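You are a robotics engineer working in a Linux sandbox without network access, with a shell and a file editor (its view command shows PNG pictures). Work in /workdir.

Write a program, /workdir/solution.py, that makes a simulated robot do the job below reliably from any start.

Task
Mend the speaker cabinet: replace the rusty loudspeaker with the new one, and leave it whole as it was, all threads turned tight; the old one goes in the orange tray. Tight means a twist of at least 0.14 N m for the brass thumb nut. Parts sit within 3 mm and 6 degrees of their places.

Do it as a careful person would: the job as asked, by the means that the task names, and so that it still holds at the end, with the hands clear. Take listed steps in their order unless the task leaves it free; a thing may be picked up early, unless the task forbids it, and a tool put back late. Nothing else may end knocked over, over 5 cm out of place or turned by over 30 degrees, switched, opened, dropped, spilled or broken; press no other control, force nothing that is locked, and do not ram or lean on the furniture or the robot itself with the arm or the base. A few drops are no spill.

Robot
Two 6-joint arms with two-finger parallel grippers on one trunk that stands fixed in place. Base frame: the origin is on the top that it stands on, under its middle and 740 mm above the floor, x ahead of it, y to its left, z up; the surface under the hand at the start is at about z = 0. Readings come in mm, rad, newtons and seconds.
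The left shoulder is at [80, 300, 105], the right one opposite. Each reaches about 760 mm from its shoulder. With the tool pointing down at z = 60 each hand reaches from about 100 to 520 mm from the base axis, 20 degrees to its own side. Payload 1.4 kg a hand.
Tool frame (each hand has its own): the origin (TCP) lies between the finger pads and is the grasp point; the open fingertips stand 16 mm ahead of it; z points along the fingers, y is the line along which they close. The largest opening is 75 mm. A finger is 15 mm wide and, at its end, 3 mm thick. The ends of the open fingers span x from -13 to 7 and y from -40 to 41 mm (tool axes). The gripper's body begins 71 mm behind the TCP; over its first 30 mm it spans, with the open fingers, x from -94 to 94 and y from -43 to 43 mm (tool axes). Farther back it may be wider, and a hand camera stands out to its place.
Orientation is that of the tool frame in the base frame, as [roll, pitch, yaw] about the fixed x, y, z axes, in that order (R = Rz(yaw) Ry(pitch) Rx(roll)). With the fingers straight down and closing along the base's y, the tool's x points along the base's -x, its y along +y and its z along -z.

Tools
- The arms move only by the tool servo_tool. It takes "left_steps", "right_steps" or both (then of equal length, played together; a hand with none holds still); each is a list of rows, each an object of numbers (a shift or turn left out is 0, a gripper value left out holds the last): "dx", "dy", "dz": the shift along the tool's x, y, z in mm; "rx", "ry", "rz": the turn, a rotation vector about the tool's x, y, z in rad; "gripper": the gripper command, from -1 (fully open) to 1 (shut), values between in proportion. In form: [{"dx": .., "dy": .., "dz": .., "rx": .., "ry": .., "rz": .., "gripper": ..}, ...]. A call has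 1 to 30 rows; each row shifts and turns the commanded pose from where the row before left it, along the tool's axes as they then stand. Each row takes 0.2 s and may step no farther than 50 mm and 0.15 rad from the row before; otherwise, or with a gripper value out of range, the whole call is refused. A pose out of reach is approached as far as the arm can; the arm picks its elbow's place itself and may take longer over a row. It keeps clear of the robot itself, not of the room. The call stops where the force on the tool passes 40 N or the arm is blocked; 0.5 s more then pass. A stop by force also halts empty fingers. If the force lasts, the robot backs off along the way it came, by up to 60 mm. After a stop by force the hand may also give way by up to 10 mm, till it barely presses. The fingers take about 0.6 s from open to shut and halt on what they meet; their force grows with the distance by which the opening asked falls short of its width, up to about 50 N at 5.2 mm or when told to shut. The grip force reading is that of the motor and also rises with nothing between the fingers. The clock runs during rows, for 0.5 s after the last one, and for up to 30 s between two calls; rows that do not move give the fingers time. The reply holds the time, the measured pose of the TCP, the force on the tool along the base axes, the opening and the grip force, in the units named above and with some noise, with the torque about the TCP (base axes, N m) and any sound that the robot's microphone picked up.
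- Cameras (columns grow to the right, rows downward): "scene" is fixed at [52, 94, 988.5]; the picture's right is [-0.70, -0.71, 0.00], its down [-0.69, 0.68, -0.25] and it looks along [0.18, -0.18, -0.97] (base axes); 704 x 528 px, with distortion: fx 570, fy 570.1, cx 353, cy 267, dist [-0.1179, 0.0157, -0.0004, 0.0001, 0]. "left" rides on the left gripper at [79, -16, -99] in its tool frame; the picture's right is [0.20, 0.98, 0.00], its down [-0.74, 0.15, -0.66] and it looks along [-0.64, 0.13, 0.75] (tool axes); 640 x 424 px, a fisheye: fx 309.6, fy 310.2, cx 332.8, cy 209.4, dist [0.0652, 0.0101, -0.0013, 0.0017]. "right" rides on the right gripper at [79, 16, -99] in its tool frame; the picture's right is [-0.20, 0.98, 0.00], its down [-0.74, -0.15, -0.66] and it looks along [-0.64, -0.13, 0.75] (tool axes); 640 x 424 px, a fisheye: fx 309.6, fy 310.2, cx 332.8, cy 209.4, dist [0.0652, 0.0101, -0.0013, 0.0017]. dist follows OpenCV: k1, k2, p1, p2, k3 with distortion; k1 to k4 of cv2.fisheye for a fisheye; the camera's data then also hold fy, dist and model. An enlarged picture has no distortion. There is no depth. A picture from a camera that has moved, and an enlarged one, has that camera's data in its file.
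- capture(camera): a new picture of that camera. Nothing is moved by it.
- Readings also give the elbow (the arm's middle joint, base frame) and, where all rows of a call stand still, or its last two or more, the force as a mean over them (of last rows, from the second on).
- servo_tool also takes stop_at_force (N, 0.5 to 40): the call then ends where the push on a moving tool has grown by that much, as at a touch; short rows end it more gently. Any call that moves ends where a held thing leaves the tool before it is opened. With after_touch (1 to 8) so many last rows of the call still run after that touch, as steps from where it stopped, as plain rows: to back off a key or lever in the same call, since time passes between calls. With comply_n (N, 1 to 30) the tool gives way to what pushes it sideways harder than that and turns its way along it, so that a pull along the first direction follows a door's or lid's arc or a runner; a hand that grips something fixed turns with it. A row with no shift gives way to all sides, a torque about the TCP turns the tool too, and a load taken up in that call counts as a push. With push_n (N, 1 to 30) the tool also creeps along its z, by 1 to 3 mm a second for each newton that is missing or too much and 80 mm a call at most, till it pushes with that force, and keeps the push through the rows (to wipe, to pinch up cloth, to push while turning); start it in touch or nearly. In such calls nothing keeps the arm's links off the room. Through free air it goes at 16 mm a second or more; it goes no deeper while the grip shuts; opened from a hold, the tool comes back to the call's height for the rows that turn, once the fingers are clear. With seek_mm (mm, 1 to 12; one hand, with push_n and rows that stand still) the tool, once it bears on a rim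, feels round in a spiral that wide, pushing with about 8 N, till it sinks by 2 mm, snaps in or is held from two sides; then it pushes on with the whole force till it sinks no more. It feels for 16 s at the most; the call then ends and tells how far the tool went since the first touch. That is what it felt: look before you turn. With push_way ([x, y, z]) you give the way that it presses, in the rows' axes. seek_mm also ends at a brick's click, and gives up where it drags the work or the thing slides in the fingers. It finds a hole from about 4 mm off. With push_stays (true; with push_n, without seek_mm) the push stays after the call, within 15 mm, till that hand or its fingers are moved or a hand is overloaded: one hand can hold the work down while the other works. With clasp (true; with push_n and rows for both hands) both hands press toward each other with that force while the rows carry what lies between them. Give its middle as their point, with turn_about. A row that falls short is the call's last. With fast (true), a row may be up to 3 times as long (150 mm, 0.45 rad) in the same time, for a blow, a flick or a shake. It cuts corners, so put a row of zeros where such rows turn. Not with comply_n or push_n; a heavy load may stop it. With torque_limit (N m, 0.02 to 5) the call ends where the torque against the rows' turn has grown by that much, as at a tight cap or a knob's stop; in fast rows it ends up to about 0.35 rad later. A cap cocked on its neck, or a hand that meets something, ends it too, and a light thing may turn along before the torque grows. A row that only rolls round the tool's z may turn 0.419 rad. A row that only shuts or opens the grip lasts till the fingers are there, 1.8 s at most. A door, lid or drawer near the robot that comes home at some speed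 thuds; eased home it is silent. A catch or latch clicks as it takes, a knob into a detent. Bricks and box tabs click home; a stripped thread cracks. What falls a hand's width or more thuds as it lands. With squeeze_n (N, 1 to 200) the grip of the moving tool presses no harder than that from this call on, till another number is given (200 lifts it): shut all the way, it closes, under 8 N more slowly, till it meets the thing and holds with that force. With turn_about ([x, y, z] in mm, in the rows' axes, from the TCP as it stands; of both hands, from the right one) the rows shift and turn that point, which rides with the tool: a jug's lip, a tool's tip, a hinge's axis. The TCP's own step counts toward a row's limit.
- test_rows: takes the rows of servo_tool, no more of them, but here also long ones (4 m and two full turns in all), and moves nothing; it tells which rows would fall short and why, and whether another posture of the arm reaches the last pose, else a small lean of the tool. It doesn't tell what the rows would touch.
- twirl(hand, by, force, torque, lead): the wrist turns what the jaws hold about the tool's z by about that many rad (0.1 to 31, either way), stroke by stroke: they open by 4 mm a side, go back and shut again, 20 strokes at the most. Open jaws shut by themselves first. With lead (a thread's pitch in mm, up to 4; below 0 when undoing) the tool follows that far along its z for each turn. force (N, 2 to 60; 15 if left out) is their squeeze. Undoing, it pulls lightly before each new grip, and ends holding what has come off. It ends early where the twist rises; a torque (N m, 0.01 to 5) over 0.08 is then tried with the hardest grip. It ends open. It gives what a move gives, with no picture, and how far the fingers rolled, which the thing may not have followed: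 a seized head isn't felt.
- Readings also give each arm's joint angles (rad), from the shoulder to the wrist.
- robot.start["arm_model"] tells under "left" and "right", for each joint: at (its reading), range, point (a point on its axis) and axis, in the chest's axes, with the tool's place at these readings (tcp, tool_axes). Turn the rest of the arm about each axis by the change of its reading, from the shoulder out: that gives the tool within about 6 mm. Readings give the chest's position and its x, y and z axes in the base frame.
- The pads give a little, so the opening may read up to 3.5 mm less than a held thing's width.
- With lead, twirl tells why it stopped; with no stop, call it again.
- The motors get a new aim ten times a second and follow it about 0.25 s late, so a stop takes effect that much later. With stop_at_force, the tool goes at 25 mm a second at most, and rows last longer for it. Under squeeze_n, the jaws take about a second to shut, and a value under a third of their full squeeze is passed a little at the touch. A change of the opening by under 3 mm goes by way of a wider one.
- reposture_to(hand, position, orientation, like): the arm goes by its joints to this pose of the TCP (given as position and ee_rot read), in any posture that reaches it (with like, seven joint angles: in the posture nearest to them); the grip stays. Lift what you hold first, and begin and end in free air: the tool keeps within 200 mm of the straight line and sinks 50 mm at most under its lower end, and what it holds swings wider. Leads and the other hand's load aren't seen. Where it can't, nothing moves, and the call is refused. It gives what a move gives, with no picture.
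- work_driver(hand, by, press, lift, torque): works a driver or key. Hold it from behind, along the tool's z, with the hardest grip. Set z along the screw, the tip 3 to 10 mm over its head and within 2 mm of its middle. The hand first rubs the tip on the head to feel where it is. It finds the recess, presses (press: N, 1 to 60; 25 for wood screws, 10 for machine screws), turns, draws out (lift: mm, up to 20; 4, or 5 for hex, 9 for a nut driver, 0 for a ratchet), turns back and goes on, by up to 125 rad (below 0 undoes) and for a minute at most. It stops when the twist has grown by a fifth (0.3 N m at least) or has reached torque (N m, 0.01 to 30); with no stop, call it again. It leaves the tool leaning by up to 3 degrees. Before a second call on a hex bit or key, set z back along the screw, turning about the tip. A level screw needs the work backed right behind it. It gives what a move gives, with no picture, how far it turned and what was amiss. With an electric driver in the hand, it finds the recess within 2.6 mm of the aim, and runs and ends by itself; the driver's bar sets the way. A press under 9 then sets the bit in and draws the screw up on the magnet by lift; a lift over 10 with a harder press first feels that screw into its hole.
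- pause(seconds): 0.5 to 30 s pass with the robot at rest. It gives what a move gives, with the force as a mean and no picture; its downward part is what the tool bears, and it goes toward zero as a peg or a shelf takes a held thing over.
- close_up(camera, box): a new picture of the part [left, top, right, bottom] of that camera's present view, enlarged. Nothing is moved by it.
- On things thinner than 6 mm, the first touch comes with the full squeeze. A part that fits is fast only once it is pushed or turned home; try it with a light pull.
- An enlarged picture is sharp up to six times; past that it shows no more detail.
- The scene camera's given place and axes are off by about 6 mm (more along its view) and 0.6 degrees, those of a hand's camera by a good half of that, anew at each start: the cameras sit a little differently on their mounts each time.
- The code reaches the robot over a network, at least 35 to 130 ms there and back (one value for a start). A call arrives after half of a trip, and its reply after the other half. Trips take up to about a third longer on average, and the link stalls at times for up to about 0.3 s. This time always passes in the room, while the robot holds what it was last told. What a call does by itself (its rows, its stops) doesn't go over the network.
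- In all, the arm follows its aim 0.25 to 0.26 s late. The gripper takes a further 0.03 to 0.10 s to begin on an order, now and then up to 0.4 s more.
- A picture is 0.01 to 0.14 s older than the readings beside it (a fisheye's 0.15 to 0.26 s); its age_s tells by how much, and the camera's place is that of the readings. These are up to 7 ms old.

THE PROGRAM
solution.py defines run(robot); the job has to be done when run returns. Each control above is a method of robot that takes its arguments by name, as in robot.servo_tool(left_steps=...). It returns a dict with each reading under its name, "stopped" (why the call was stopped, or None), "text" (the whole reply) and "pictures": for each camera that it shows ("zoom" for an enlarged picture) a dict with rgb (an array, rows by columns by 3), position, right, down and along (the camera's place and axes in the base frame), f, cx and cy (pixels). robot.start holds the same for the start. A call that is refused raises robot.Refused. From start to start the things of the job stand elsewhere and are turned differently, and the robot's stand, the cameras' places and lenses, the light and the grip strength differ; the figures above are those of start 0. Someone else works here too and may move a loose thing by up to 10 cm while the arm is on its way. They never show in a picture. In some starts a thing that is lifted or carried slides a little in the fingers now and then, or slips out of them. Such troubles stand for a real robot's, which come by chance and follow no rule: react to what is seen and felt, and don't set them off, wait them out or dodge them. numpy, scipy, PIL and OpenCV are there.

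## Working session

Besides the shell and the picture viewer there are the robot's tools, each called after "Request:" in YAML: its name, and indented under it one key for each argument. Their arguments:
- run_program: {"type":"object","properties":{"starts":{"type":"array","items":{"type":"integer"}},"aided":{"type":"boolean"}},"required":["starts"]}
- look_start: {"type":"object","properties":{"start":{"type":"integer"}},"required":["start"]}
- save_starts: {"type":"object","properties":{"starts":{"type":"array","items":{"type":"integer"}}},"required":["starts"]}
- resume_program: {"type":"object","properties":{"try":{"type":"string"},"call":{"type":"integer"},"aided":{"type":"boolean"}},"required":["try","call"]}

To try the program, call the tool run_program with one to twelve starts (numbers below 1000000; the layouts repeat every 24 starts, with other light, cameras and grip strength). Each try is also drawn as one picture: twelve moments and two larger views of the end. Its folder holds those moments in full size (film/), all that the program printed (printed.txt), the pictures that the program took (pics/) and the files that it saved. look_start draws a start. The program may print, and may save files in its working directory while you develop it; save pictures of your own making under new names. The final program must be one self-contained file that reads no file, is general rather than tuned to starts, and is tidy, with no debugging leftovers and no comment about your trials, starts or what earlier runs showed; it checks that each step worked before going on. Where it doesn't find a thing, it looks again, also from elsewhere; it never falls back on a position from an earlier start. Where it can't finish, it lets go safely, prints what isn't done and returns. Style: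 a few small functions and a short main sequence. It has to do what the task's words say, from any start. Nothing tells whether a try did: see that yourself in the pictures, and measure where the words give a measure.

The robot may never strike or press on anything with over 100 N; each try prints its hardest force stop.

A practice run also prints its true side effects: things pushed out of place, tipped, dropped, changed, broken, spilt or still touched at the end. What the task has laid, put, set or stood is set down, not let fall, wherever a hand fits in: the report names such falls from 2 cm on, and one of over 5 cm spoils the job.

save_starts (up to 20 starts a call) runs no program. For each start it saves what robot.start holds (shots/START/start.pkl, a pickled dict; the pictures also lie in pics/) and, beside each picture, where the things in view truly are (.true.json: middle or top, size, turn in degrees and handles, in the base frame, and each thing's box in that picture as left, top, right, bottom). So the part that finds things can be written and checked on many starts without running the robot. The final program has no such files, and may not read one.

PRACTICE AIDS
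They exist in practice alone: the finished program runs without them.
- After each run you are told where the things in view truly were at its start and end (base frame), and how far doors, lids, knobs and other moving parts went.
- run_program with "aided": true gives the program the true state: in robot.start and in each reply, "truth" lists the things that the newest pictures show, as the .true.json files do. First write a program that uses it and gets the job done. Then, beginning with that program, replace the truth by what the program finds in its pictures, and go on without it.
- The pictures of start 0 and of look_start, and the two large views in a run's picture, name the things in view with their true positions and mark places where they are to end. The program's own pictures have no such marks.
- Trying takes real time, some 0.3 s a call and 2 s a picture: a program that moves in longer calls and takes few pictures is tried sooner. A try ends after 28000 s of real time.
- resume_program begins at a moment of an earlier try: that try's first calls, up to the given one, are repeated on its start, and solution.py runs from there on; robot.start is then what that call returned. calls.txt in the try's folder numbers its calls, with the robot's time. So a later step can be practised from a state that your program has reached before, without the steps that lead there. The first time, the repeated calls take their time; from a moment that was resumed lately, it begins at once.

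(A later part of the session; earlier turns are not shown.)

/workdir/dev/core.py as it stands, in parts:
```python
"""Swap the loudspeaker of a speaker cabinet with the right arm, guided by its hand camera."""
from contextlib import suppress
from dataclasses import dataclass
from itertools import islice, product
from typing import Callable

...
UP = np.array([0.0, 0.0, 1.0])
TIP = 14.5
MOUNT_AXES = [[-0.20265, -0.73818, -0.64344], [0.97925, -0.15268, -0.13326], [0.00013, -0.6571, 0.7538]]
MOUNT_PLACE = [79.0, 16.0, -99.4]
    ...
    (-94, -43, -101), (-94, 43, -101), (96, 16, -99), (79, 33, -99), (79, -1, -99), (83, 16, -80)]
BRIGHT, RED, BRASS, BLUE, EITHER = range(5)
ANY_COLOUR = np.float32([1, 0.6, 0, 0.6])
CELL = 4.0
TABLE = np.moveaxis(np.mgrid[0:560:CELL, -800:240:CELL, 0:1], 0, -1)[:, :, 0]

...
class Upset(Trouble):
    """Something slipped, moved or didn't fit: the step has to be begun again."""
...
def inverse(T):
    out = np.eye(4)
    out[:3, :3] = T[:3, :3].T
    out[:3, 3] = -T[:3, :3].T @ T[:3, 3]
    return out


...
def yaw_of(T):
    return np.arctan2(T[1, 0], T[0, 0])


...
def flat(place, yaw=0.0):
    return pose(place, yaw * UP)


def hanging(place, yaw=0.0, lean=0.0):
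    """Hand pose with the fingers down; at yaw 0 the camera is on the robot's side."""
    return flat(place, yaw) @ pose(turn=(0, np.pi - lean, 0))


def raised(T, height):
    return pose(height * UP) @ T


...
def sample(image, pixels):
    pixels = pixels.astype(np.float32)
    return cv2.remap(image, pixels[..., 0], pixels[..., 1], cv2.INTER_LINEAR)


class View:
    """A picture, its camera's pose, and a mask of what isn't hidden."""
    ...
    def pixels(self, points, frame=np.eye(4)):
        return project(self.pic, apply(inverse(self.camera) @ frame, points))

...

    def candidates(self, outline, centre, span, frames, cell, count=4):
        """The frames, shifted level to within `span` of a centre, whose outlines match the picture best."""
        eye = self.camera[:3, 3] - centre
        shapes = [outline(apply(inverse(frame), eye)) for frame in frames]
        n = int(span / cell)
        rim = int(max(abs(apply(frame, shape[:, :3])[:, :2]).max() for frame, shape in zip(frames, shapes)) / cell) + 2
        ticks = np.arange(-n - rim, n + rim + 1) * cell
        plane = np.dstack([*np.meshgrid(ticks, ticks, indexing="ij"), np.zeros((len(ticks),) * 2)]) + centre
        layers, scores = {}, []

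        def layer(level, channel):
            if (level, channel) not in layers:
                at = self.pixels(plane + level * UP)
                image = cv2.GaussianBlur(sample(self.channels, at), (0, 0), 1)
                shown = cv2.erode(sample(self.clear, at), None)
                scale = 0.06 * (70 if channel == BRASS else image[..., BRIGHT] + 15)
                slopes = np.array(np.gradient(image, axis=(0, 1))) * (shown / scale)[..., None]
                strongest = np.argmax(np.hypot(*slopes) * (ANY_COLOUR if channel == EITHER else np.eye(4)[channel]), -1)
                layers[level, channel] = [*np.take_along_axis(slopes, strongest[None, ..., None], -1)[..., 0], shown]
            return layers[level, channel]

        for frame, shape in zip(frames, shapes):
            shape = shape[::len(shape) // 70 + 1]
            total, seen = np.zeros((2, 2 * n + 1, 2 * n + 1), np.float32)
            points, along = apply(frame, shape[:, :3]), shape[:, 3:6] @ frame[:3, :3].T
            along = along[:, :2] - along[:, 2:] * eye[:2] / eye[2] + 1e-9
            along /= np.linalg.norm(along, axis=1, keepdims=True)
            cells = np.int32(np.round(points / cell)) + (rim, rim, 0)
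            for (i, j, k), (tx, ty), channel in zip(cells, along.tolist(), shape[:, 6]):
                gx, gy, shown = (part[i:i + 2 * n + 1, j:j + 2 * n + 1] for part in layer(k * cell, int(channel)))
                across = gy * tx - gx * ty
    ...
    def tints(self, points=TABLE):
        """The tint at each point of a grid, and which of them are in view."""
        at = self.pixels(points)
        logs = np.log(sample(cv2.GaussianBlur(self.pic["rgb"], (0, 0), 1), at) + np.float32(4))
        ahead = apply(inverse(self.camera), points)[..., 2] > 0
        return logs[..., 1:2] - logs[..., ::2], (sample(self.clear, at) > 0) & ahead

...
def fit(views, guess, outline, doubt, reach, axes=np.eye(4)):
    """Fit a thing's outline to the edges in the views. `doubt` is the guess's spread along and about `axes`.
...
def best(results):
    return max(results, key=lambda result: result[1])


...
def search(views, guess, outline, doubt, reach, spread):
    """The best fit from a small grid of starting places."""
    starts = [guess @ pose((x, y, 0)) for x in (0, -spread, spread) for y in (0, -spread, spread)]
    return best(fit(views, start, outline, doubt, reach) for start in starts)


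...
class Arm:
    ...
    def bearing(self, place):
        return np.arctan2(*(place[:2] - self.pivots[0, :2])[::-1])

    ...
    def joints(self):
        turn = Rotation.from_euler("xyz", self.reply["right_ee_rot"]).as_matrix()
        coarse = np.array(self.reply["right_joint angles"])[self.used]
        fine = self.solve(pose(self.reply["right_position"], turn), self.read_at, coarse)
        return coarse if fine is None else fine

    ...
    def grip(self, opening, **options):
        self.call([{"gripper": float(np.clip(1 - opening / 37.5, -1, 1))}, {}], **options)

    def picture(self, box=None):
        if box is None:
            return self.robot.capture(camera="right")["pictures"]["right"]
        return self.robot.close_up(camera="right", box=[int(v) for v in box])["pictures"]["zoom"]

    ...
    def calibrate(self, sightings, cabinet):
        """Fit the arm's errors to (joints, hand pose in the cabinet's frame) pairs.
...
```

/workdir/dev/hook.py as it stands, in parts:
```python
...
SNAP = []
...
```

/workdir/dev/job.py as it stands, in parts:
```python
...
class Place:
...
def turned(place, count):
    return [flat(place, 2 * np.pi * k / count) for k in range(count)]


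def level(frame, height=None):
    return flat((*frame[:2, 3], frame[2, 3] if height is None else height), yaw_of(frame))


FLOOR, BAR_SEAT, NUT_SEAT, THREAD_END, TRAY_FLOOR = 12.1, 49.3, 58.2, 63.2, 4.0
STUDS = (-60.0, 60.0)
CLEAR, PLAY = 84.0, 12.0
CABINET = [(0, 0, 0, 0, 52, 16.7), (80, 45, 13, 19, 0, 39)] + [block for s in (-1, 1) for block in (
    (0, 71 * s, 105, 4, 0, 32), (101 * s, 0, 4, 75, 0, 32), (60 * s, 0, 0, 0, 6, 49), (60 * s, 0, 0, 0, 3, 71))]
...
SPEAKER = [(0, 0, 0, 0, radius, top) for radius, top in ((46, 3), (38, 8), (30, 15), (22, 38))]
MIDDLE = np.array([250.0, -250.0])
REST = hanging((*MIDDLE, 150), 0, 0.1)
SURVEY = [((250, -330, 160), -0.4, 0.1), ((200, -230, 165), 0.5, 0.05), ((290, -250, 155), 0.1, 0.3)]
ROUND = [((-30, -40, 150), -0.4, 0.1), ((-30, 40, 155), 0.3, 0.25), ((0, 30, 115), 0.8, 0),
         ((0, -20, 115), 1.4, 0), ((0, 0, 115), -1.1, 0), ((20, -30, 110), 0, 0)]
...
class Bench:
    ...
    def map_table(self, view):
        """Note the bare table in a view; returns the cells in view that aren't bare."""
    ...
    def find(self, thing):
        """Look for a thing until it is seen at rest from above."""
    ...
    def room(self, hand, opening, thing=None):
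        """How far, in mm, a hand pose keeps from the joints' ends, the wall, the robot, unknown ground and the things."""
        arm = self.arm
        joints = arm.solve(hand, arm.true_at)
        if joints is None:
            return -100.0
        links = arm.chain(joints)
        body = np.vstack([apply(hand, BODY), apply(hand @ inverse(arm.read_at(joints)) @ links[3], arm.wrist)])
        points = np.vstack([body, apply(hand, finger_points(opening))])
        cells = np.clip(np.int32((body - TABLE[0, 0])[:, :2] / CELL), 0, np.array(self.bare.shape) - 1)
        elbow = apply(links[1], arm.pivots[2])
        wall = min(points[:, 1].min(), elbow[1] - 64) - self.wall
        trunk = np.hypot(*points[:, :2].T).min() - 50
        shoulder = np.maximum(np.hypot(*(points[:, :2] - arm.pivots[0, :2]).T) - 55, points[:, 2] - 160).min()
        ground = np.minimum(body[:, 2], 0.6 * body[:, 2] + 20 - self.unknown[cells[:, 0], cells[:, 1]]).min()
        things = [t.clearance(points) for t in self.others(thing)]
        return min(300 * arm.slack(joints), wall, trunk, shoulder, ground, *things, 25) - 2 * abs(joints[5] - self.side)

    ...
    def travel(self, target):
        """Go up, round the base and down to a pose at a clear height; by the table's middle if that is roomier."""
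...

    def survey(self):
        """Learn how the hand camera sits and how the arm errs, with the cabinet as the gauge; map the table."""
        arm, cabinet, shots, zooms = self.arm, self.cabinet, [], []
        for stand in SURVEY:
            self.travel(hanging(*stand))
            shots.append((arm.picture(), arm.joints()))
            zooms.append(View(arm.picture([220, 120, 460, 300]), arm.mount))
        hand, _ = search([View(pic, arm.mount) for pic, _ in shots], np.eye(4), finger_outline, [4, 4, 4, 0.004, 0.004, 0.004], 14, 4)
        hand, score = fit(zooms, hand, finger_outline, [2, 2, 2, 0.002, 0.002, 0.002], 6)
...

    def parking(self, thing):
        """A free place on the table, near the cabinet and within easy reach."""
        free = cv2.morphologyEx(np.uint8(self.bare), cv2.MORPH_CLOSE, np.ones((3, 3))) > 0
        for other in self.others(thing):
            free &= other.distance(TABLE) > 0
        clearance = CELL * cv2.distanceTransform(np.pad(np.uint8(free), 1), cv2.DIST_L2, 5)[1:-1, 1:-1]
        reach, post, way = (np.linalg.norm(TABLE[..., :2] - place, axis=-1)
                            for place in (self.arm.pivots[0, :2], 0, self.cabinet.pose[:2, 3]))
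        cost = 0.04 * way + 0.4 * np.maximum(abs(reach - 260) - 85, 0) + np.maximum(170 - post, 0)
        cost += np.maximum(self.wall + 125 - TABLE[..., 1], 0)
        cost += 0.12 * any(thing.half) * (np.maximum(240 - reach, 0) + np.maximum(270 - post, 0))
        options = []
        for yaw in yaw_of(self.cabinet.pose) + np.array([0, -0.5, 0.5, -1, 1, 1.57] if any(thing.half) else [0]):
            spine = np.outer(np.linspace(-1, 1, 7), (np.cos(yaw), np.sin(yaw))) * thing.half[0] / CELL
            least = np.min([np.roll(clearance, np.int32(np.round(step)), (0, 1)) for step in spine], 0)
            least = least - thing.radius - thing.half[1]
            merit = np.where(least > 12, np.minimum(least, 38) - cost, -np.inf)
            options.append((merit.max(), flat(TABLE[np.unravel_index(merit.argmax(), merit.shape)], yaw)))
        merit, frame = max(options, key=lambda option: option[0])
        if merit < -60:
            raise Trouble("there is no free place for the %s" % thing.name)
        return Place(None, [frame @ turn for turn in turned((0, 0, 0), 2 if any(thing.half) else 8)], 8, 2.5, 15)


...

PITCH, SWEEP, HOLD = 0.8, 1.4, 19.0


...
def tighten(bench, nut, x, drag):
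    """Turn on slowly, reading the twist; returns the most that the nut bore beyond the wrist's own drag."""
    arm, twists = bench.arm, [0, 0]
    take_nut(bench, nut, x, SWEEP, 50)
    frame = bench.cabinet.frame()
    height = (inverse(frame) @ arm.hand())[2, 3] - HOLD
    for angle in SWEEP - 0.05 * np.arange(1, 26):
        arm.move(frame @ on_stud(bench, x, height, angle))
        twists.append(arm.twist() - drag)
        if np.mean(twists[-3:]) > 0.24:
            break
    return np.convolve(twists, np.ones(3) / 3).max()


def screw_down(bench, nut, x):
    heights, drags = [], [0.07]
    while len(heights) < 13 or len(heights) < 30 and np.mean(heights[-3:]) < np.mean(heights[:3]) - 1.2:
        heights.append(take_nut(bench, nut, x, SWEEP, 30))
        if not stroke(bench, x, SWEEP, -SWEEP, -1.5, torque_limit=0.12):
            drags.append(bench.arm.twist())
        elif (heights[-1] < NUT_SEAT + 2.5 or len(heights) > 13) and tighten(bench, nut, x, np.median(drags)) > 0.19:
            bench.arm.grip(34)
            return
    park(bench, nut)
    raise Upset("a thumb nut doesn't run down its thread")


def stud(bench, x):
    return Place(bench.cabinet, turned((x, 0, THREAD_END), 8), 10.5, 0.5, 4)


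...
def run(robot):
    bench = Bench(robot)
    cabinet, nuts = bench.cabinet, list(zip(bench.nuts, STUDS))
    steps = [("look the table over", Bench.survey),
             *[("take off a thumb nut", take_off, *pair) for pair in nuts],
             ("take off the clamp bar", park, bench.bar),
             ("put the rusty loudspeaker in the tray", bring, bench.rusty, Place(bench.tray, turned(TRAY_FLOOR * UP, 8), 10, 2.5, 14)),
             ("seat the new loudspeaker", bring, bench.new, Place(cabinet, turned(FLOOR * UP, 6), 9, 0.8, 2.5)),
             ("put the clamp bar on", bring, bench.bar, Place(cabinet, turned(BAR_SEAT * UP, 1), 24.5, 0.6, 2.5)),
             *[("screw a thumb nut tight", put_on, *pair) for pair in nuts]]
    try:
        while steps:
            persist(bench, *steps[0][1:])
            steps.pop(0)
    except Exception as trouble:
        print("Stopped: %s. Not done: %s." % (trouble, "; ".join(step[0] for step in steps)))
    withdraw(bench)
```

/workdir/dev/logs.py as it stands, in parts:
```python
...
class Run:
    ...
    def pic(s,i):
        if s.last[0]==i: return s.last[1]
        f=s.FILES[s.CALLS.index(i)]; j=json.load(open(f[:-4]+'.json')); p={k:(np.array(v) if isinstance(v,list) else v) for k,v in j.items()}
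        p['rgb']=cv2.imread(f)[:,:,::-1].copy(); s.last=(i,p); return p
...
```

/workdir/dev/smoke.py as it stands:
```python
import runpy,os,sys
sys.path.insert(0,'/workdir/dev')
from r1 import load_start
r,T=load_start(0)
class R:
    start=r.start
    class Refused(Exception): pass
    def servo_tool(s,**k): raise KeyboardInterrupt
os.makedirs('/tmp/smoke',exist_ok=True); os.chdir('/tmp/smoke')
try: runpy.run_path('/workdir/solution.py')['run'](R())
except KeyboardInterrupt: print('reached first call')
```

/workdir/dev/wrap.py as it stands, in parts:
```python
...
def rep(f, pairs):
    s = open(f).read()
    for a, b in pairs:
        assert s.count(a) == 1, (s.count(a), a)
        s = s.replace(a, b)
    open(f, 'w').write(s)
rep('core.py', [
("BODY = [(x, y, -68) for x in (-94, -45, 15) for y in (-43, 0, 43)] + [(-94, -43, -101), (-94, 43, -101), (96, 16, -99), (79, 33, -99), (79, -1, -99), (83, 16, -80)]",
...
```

```bash
cd /workdir/dev; cat > wrap2.py <<'E'
exec(open('wrap.py').read().split("rep('core.py'")[0])
s = open('job.py').read()
a, b = s.index("    def survey(self):"), s.index("    def parking(self, thing):")
s = s[:a] + '''    def shoot(self, target):
        self.travel(target)
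        return self.arm.picture(), self.arm.joints()

    def learn_mount(self):
        """Take pictures across the table, and learn from the fingers in them how the camera sits on the hand."""
        arm, shots, zooms = self.arm, [], []
        for place, yaw, lean in SURVEY:
            shots.append(self.shoot(hanging(np.add(place, (0, 25 * self.side, 0)), yaw + 0.5 * self.side, lean)))
            zooms.append(View(arm.picture(FINGER_BOX), arm.mount))
        views = [View(pic, arm.mount) for pic, _ in shots]
        hand, _ = search(views, np.eye(4), finger_outline, np.repeat((4, 0.004), 3), 14, 4)
        hand, score = fit(zooms, hand, finger_outline, np.repeat((2, 0.002), 3), 6)
        if score < 0.5:
            raise Upset("the fingers don't show clearly")
        arm.mount = inverse(hand) @ arm.mount
        return shots

    def sight_cabinet(self, views):
        """The cabinet's rough pose, wherever it stands on the table."""
        centre, stands = np.r_[MIDDLE + (60, 0), 0], self.cabinet.stands()
        frame, score = best(fit([view], guess, cabinet_outline, ROUGH, 20) for view in views
                            for guess, _ in view.candidates(cabinet_outline, centre, 240, stands, self.cabinet.cell, 2))
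        if score < 0.45:
            raise Upset("the cabinet doesn't show")
        return frame

    def learn_arm(self, frame):
        """Take pictures round the cabinet and, with it as the gauge, learn how the arm's readings err."""
        arm, centre, shots, sightings = self.arm, level(frame, 0)[:3, 3], [], []
        far = np.clip((np.hypot(*(centre - arm.pivots[0])[:2]) - 280) / 500, 0, 0.25)
        for shift, yaw, lean in ROUND:
            shots.append(self.shoot(hanging(centre + shift, arm.bearing(centre) + yaw, lean + far)))
            view = arm.view(*shots[-1])
            seen, score = best(search([view], frame @ turn, cabinet_outline, ROUGH, 28, 10)
                               for turn in turned((0, 0, 0), 1 if sightings else 2))
            if score > 0.55:
                frame = seen
                sightings.append((arm.joints(), inverse(seen) @ arm.hand()))
        if len(sightings) < 5:
            raise Upset("the cabinet doesn't show clearly")
        frame, miss = arm.calibrate(sightings, frame)
        if miss > 3:
            raise Upset("the sightings of the cabinet disagree")
        return frame, shots

    def survey(self):
        """Get to know the camera, the arm and the table, and find the things of the job."""
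        across = self.learn_mount()
        frame, around = self.learn_arm(self.sight_cabinet([self.arm.view(*shot) for shot in across]))
        self.cabinet.pose, self.rusty.pose, self.bar.pose = frame, raised(frame, FLOOR), raised(frame, BAR_SEAT)
        for nut, x in zip(self.nuts, STUDS):
            nut.pose = frame @ flat((x, 0, NUT_SEAT))
        views = [self.arm.view(*shot) for shot in across + around]
        tint = np.vstack([tint[shown] for tint, shown in (view.tints() for view in views[:len(across)])])
        self.green = np.median(tint[tint[:, 0] >= np.percentile(tint[:, 0], 80)], 0)
        for view in views:
            self.map_table(view)
        self.find(self.new)
        self.find(self.tray)

''' + s[b:]
open('job.py', 'w').write(s)
rep('job.py', [
('''"""How far, in mm, a hand pose keeps from the joints' ends, the wall, the robot, unknown ground and the things."""''',
 '''"""How far a hand pose keeps from the joints' ends, the wall, the robot, unknown ground and the things."""'''),
("""FLOOR, BAR_SEAT, NUT_SEAT, THREAD_END, TRAY_FLOOR = 12.1, 49.3, 58.2, 63.2, 4.0
STUDS = (-60.0, 60.0)
CLEAR, PLAY = 84.0, 12.0
""", """FLOOR, BAR_SEAT, NUT_SEAT, THREAD_END, TRAY_FLOOR = 12.1, 49.3, 58.2, 63.2, 4.0     # heights over the table
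STUDS = (-60.0, 60.0)       # along the cabinet, from its middle
CLEAR = 84.0                # the height above which nothing is in the way
PLAY = 12.0                 # how much wider than a thing the fingers open
"""),
("""MIDDLE = np.array([250.0, -250.0])
REST = hanging((*MIDDLE, 150), 0, 0.1)
SURVEY =""", """
MIDDLE = np.array([250.0, -250.0])      # of the right arm's reach
REST = hanging((*MIDDLE, 150), 0, 0.1)
FINGER_BOX = (220, 120, 460, 300)       # where the fingertips show in the hand's picture
ROUGH = (15, 15, 15, 0.06, 0.06, 0.08)  # the doubt in a pose seen before the arm's errors are known
# Stands of the hand as place, yaw and lean: across the table, and round the cabinet.
SURVEY ="""),
("""PITCH, SWEEP, HOLD = 0.8, 1.4, 19.0
""", """PITCH = 0.8     # of the studs' thread
SWEEP = 1.4     # a stroke of the wrist goes this far to either side
HOLD = 19.0     # the TCP's height over the foot of a nut that it turns
TIGHT = 0.14    # the least twist, in N m, that a tight nut bears
"""),
("        if np.mean(twists[-3:]) > 0.24:", "        if np.mean(twists[-3:]) > TIGHT + 0.1:"),
("""        elif (heights[-1] < NUT_SEAT + 2.5 or len(heights) > 13) and tighten(bench, nut, x, np.median(drags)) > 0.19:
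            bench.arm.grip(34)
            return
""", """        elif heights[-1] < NUT_SEAT + 2.5 or len(heights) > 13:
            if tighten(bench, nut, x, np.median(drags)) > TIGHT + 0.05:
                return bench.arm.grip(34)
"""),
("""    cabinet, nuts = bench.cabinet, list(zip(bench.nuts, STUDS))
    steps = [""", """    nuts = list(zip(bench.nuts, STUDS))
    in_tray = Place(bench.tray, turned(TRAY_FLOOR * UP, 8), entry=10, aim=2.5, within=14)
    in_seat = Place(bench.cabinet, turned(FLOOR * UP, 6), entry=9, aim=0.8, within=2.5)
    on_studs = Place(bench.cabinet, turned(BAR_SEAT * UP, 1), entry=24.5, aim=0.6, within=2.5)
    steps = ["""),
("bring, bench.rusty, Place(bench.tray, turned(TRAY_FLOOR * UP, 8), 10, 2.5, 14))", "bring, bench.rusty, in_tray)"),
("bring, bench.new, Place(cabinet, turned(FLOOR * UP, 6), 9, 0.8, 2.5))", "bring, bench.new, in_seat)"),
("bring, bench.bar, Place(cabinet, turned(BAR_SEAT * UP, 1), 24.5, 0.6, 2.5))", "bring, bench.bar, on_studs)"),
("turned((x, 0, THREAD_END), 8), 10.5, 0.5, 4)", "turned((x, 0, THREAD_END), 8), entry=10.5, aim=0.5, within=4)"),
("""        return Place(None, [frame @ turn for turn in turned((0, 0, 0), 2 if any(thing.half) else 8)], 8, 2.5, 15)
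""", """        poses = [frame @ turn for turn in turned((0, 0, 0), 2 if any(thing.half) else 8)]
        return Place(None, poses, entry=8, aim=2.5, within=15)
"""),
])
rep('core.py', [
('''"""Swap the loudspeaker of a speaker cabinet with the right arm, guided by its hand camera."""''',
'''"""Swap the loudspeaker of a speaker cabinet with the right arm, guided by its hand camera.

Each thing is found by fitting its outline to the edges in a picture. The hand is lined up by moving and
looking in turn, so the errors of the soft arm drop out. Lengths are in mm, angles in rad, poses 4 x 4.
"""'''),
("""TIP = 14.5
""", """TIP = 14.5      # how far the fingertips stand ahead of the TCP
# In the hand's frame: the camera as it is meant to sit, and points that span the gripper's body.
"""),
("""BRIGHT, RED, BRASS, BLUE, EITHER = range(5)
ANY_COLOUR = np.float32([1, 0.6, 0, 0.6])
CELL = 4.0
""", """BRIGHT, RED, BRASS, BLUE, EITHER = range(5)     # colour channels; EITHER stands for an edge of any kind
ANY_COLOUR = np.float32([1, 0.6, 0, 0.6])       # the channels' weights in such an edge
CELL = 4.0                                      # the grid of the table's map
"""),
])
E
python3 wrap2.py; cat core.py job.py | awk 'length>120 {print length": "$0}'; ./mk core.py job.py hook.py; python3 smoke.py; cat > lint.py <<'E'
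import ast,re,sys
s=open('core.py').read()+open('job.py').read(); t=ast.parse(s)
names=[n.name for n in ast.walk(t) if isinstance(n,(ast.FunctionDef,ast.ClassDef))]+[x.id for n in t.body if isinstance(n,ast.Assign) for y in n.targets for x in ast.walk(y) if isinstance(x,ast.Name)]+[a.asname or a.name for n in t.body if isinstance(n,(ast.Import,ast.ImportFrom)) for a in n.names]
print('unused',[n for n in set(names) if len(re.findall(r'\b%s\b'%re.escape(n),s))<2])
for f in ast.walk(t):
    if isinstance(f,ast.FunctionDef):
        st={x.id for x in ast.walk(f) if isinstance(x,ast.Name) and isinstance(x.ctx,ast.Store)}|{a.arg for a in f.args.args}; ld={x.id for x in ast.walk(f) if isinstance(x,ast.Name) and isinstance(x.ctx,ast.Load)}
        if st-ld-{'_','self'}: print(f.name,st-ld-{'_','self'})
        if f.end_lineno-f.lineno>24: print('long',f.name,f.end_lineno-f.lineno+1)
print(len(s.split('\n')),'lines')
E
python3 lint.py
```

```text
reached first call
unused []
finger_outline {'eye'}
long fit 26
long candidates 39
1443 lines
```

```bash
cd /workdir/dev; cat > wrap3.py <<'E'
exec(open('wrap.py').read().split("rep('core.py'")[0])
s = open('core.py').read()
a, b = s.index("        layers, scores = {}, []\n"), s.index("        for frame, shape in zip(frames, shapes):\n            shape = shape[::")
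s = s[:a] + "        layer, scores = cache(lambda height, channel: self.slopes(plane + height * UP, channel)), []\n" + s[b:]
s = s.replace("    def candidates(self, outline", '''    def slopes(self, grid, channel):
        """A colour channel's two slopes over a grid of points, and which of the points are in view."""
        at = self.pixels(grid)
        image, shown = cv2.GaussianBlur(sample(self.channels, at), (0, 0), 1), cv2.erode(sample(self.clear, at), None)
        scale = 0.06 * (70 if channel == BRASS else image[..., BRIGHT] + 15)
        slopes = np.array(np.gradient(image, axis=(0, 1))) * (shown / scale)[..., None]
        strongest = np.argmax(np.hypot(*slopes) * (ANY_COLOUR if channel == EITHER else np.eye(4)[channel]), -1)
        return [*np.take_along_axis(slopes, strongest[None, ..., None], -1)[..., 0], shown]

    def candidates(self, outline''')
s = s.replace("from itertools import", "from functools import cache\nfrom itertools import")
open('core.py', 'w').write(s)
E
python3 wrap3.py; python3 lint.py; cat logs.py; cat > eq.py <<'E'
import runpy, numpy as np, pickle, glob
from logs import Run
import types
def load(c,j):
    import sys
    m=types.ModuleType('m'+c[:-3]); sys.modules[m.__name__]=m; exec(open(c).read()+open(j).read(), m.__dict__); return m
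A,B=load('core_v9.py','job_v9.py'),load('core.py','job.py')
d='/workdir/runs/037_start124'; LOG,SNAP=pickle.load(open(d+'/fits.pkl','rb')); R=Run(d)
for l in LOG[::len(LOG)//12]:
    out=[]
    for m in (A,B):
        v=m.View(R.pic(l['id']),l['camera']); o=getattr(m,l['outline'])
        f,s=m.fit([v],l['guess'],o,[5,5,2,.02,.02,.05],14)
        c=list(v.candidates(o,l['frame'][:3,3],40,[m.flat((0,0,0),m.yaw_of(l['frame']))],2.5,2))
        out.append(np.r_[f.ravel(),s,c[0][0].ravel(),c[0][1],c[1][1]])
    print(l['outline'],abs(out[0]-out[1]).max())
E
python3 eq.py;  ./mk core.py job.py hook.py; python3 smoke.py
```

```text
unused []
finger_outline {'eye'}
long fit 26
long candidates 27
1441 lines
from off import *
import os,json,cv2
class Run:
    def __init__(s,d):
        s.d=d; s.LOG,s.SNAP=pickle.load(open(d+'/fits.pkl','rb'))
        s.FILES=sorted(glob.glob(d+'/pics/*.png'),key=lambda f:int(os.path.basename(f).split('_')[0]))[3:]
        s.CALLS=[int(l.split()[0]) for l in open(d+'/calls.txt') if 'capture' in l or 'close_up' in l]; s.last=(None,None)
    def pic(s,i):
        if s.last[0]==i: return s.last[1]
        f=s.FILES[s.CALLS.index(i)]; j=json.load(open(f[:-4]+'.json')); p={k:(np.array(v) if isinstance(v,list) else v) for k,v in j.items()}
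        p['rgb']=cv2.imread(f)[:,:,::-1].copy(); s.last=(i,p); return p
    def view(s,l): return View(s.pic(l['id']),l['camera']).hide(l['hand'],hand_hulls(l['opening']))
cabinet_outline 0.0
cabinet_outline 0.0
tray_outline 0.0
nut_outline 0.0
cabinet_outline 0.0
nut_outline 0.0
speaker_outline 0.0
cabinet_outline 0.0
cabinet_outline 0.0
cabinet_outline 0.0
cabinet_outline 0.0
nut_outline 0.0
reached first call
```

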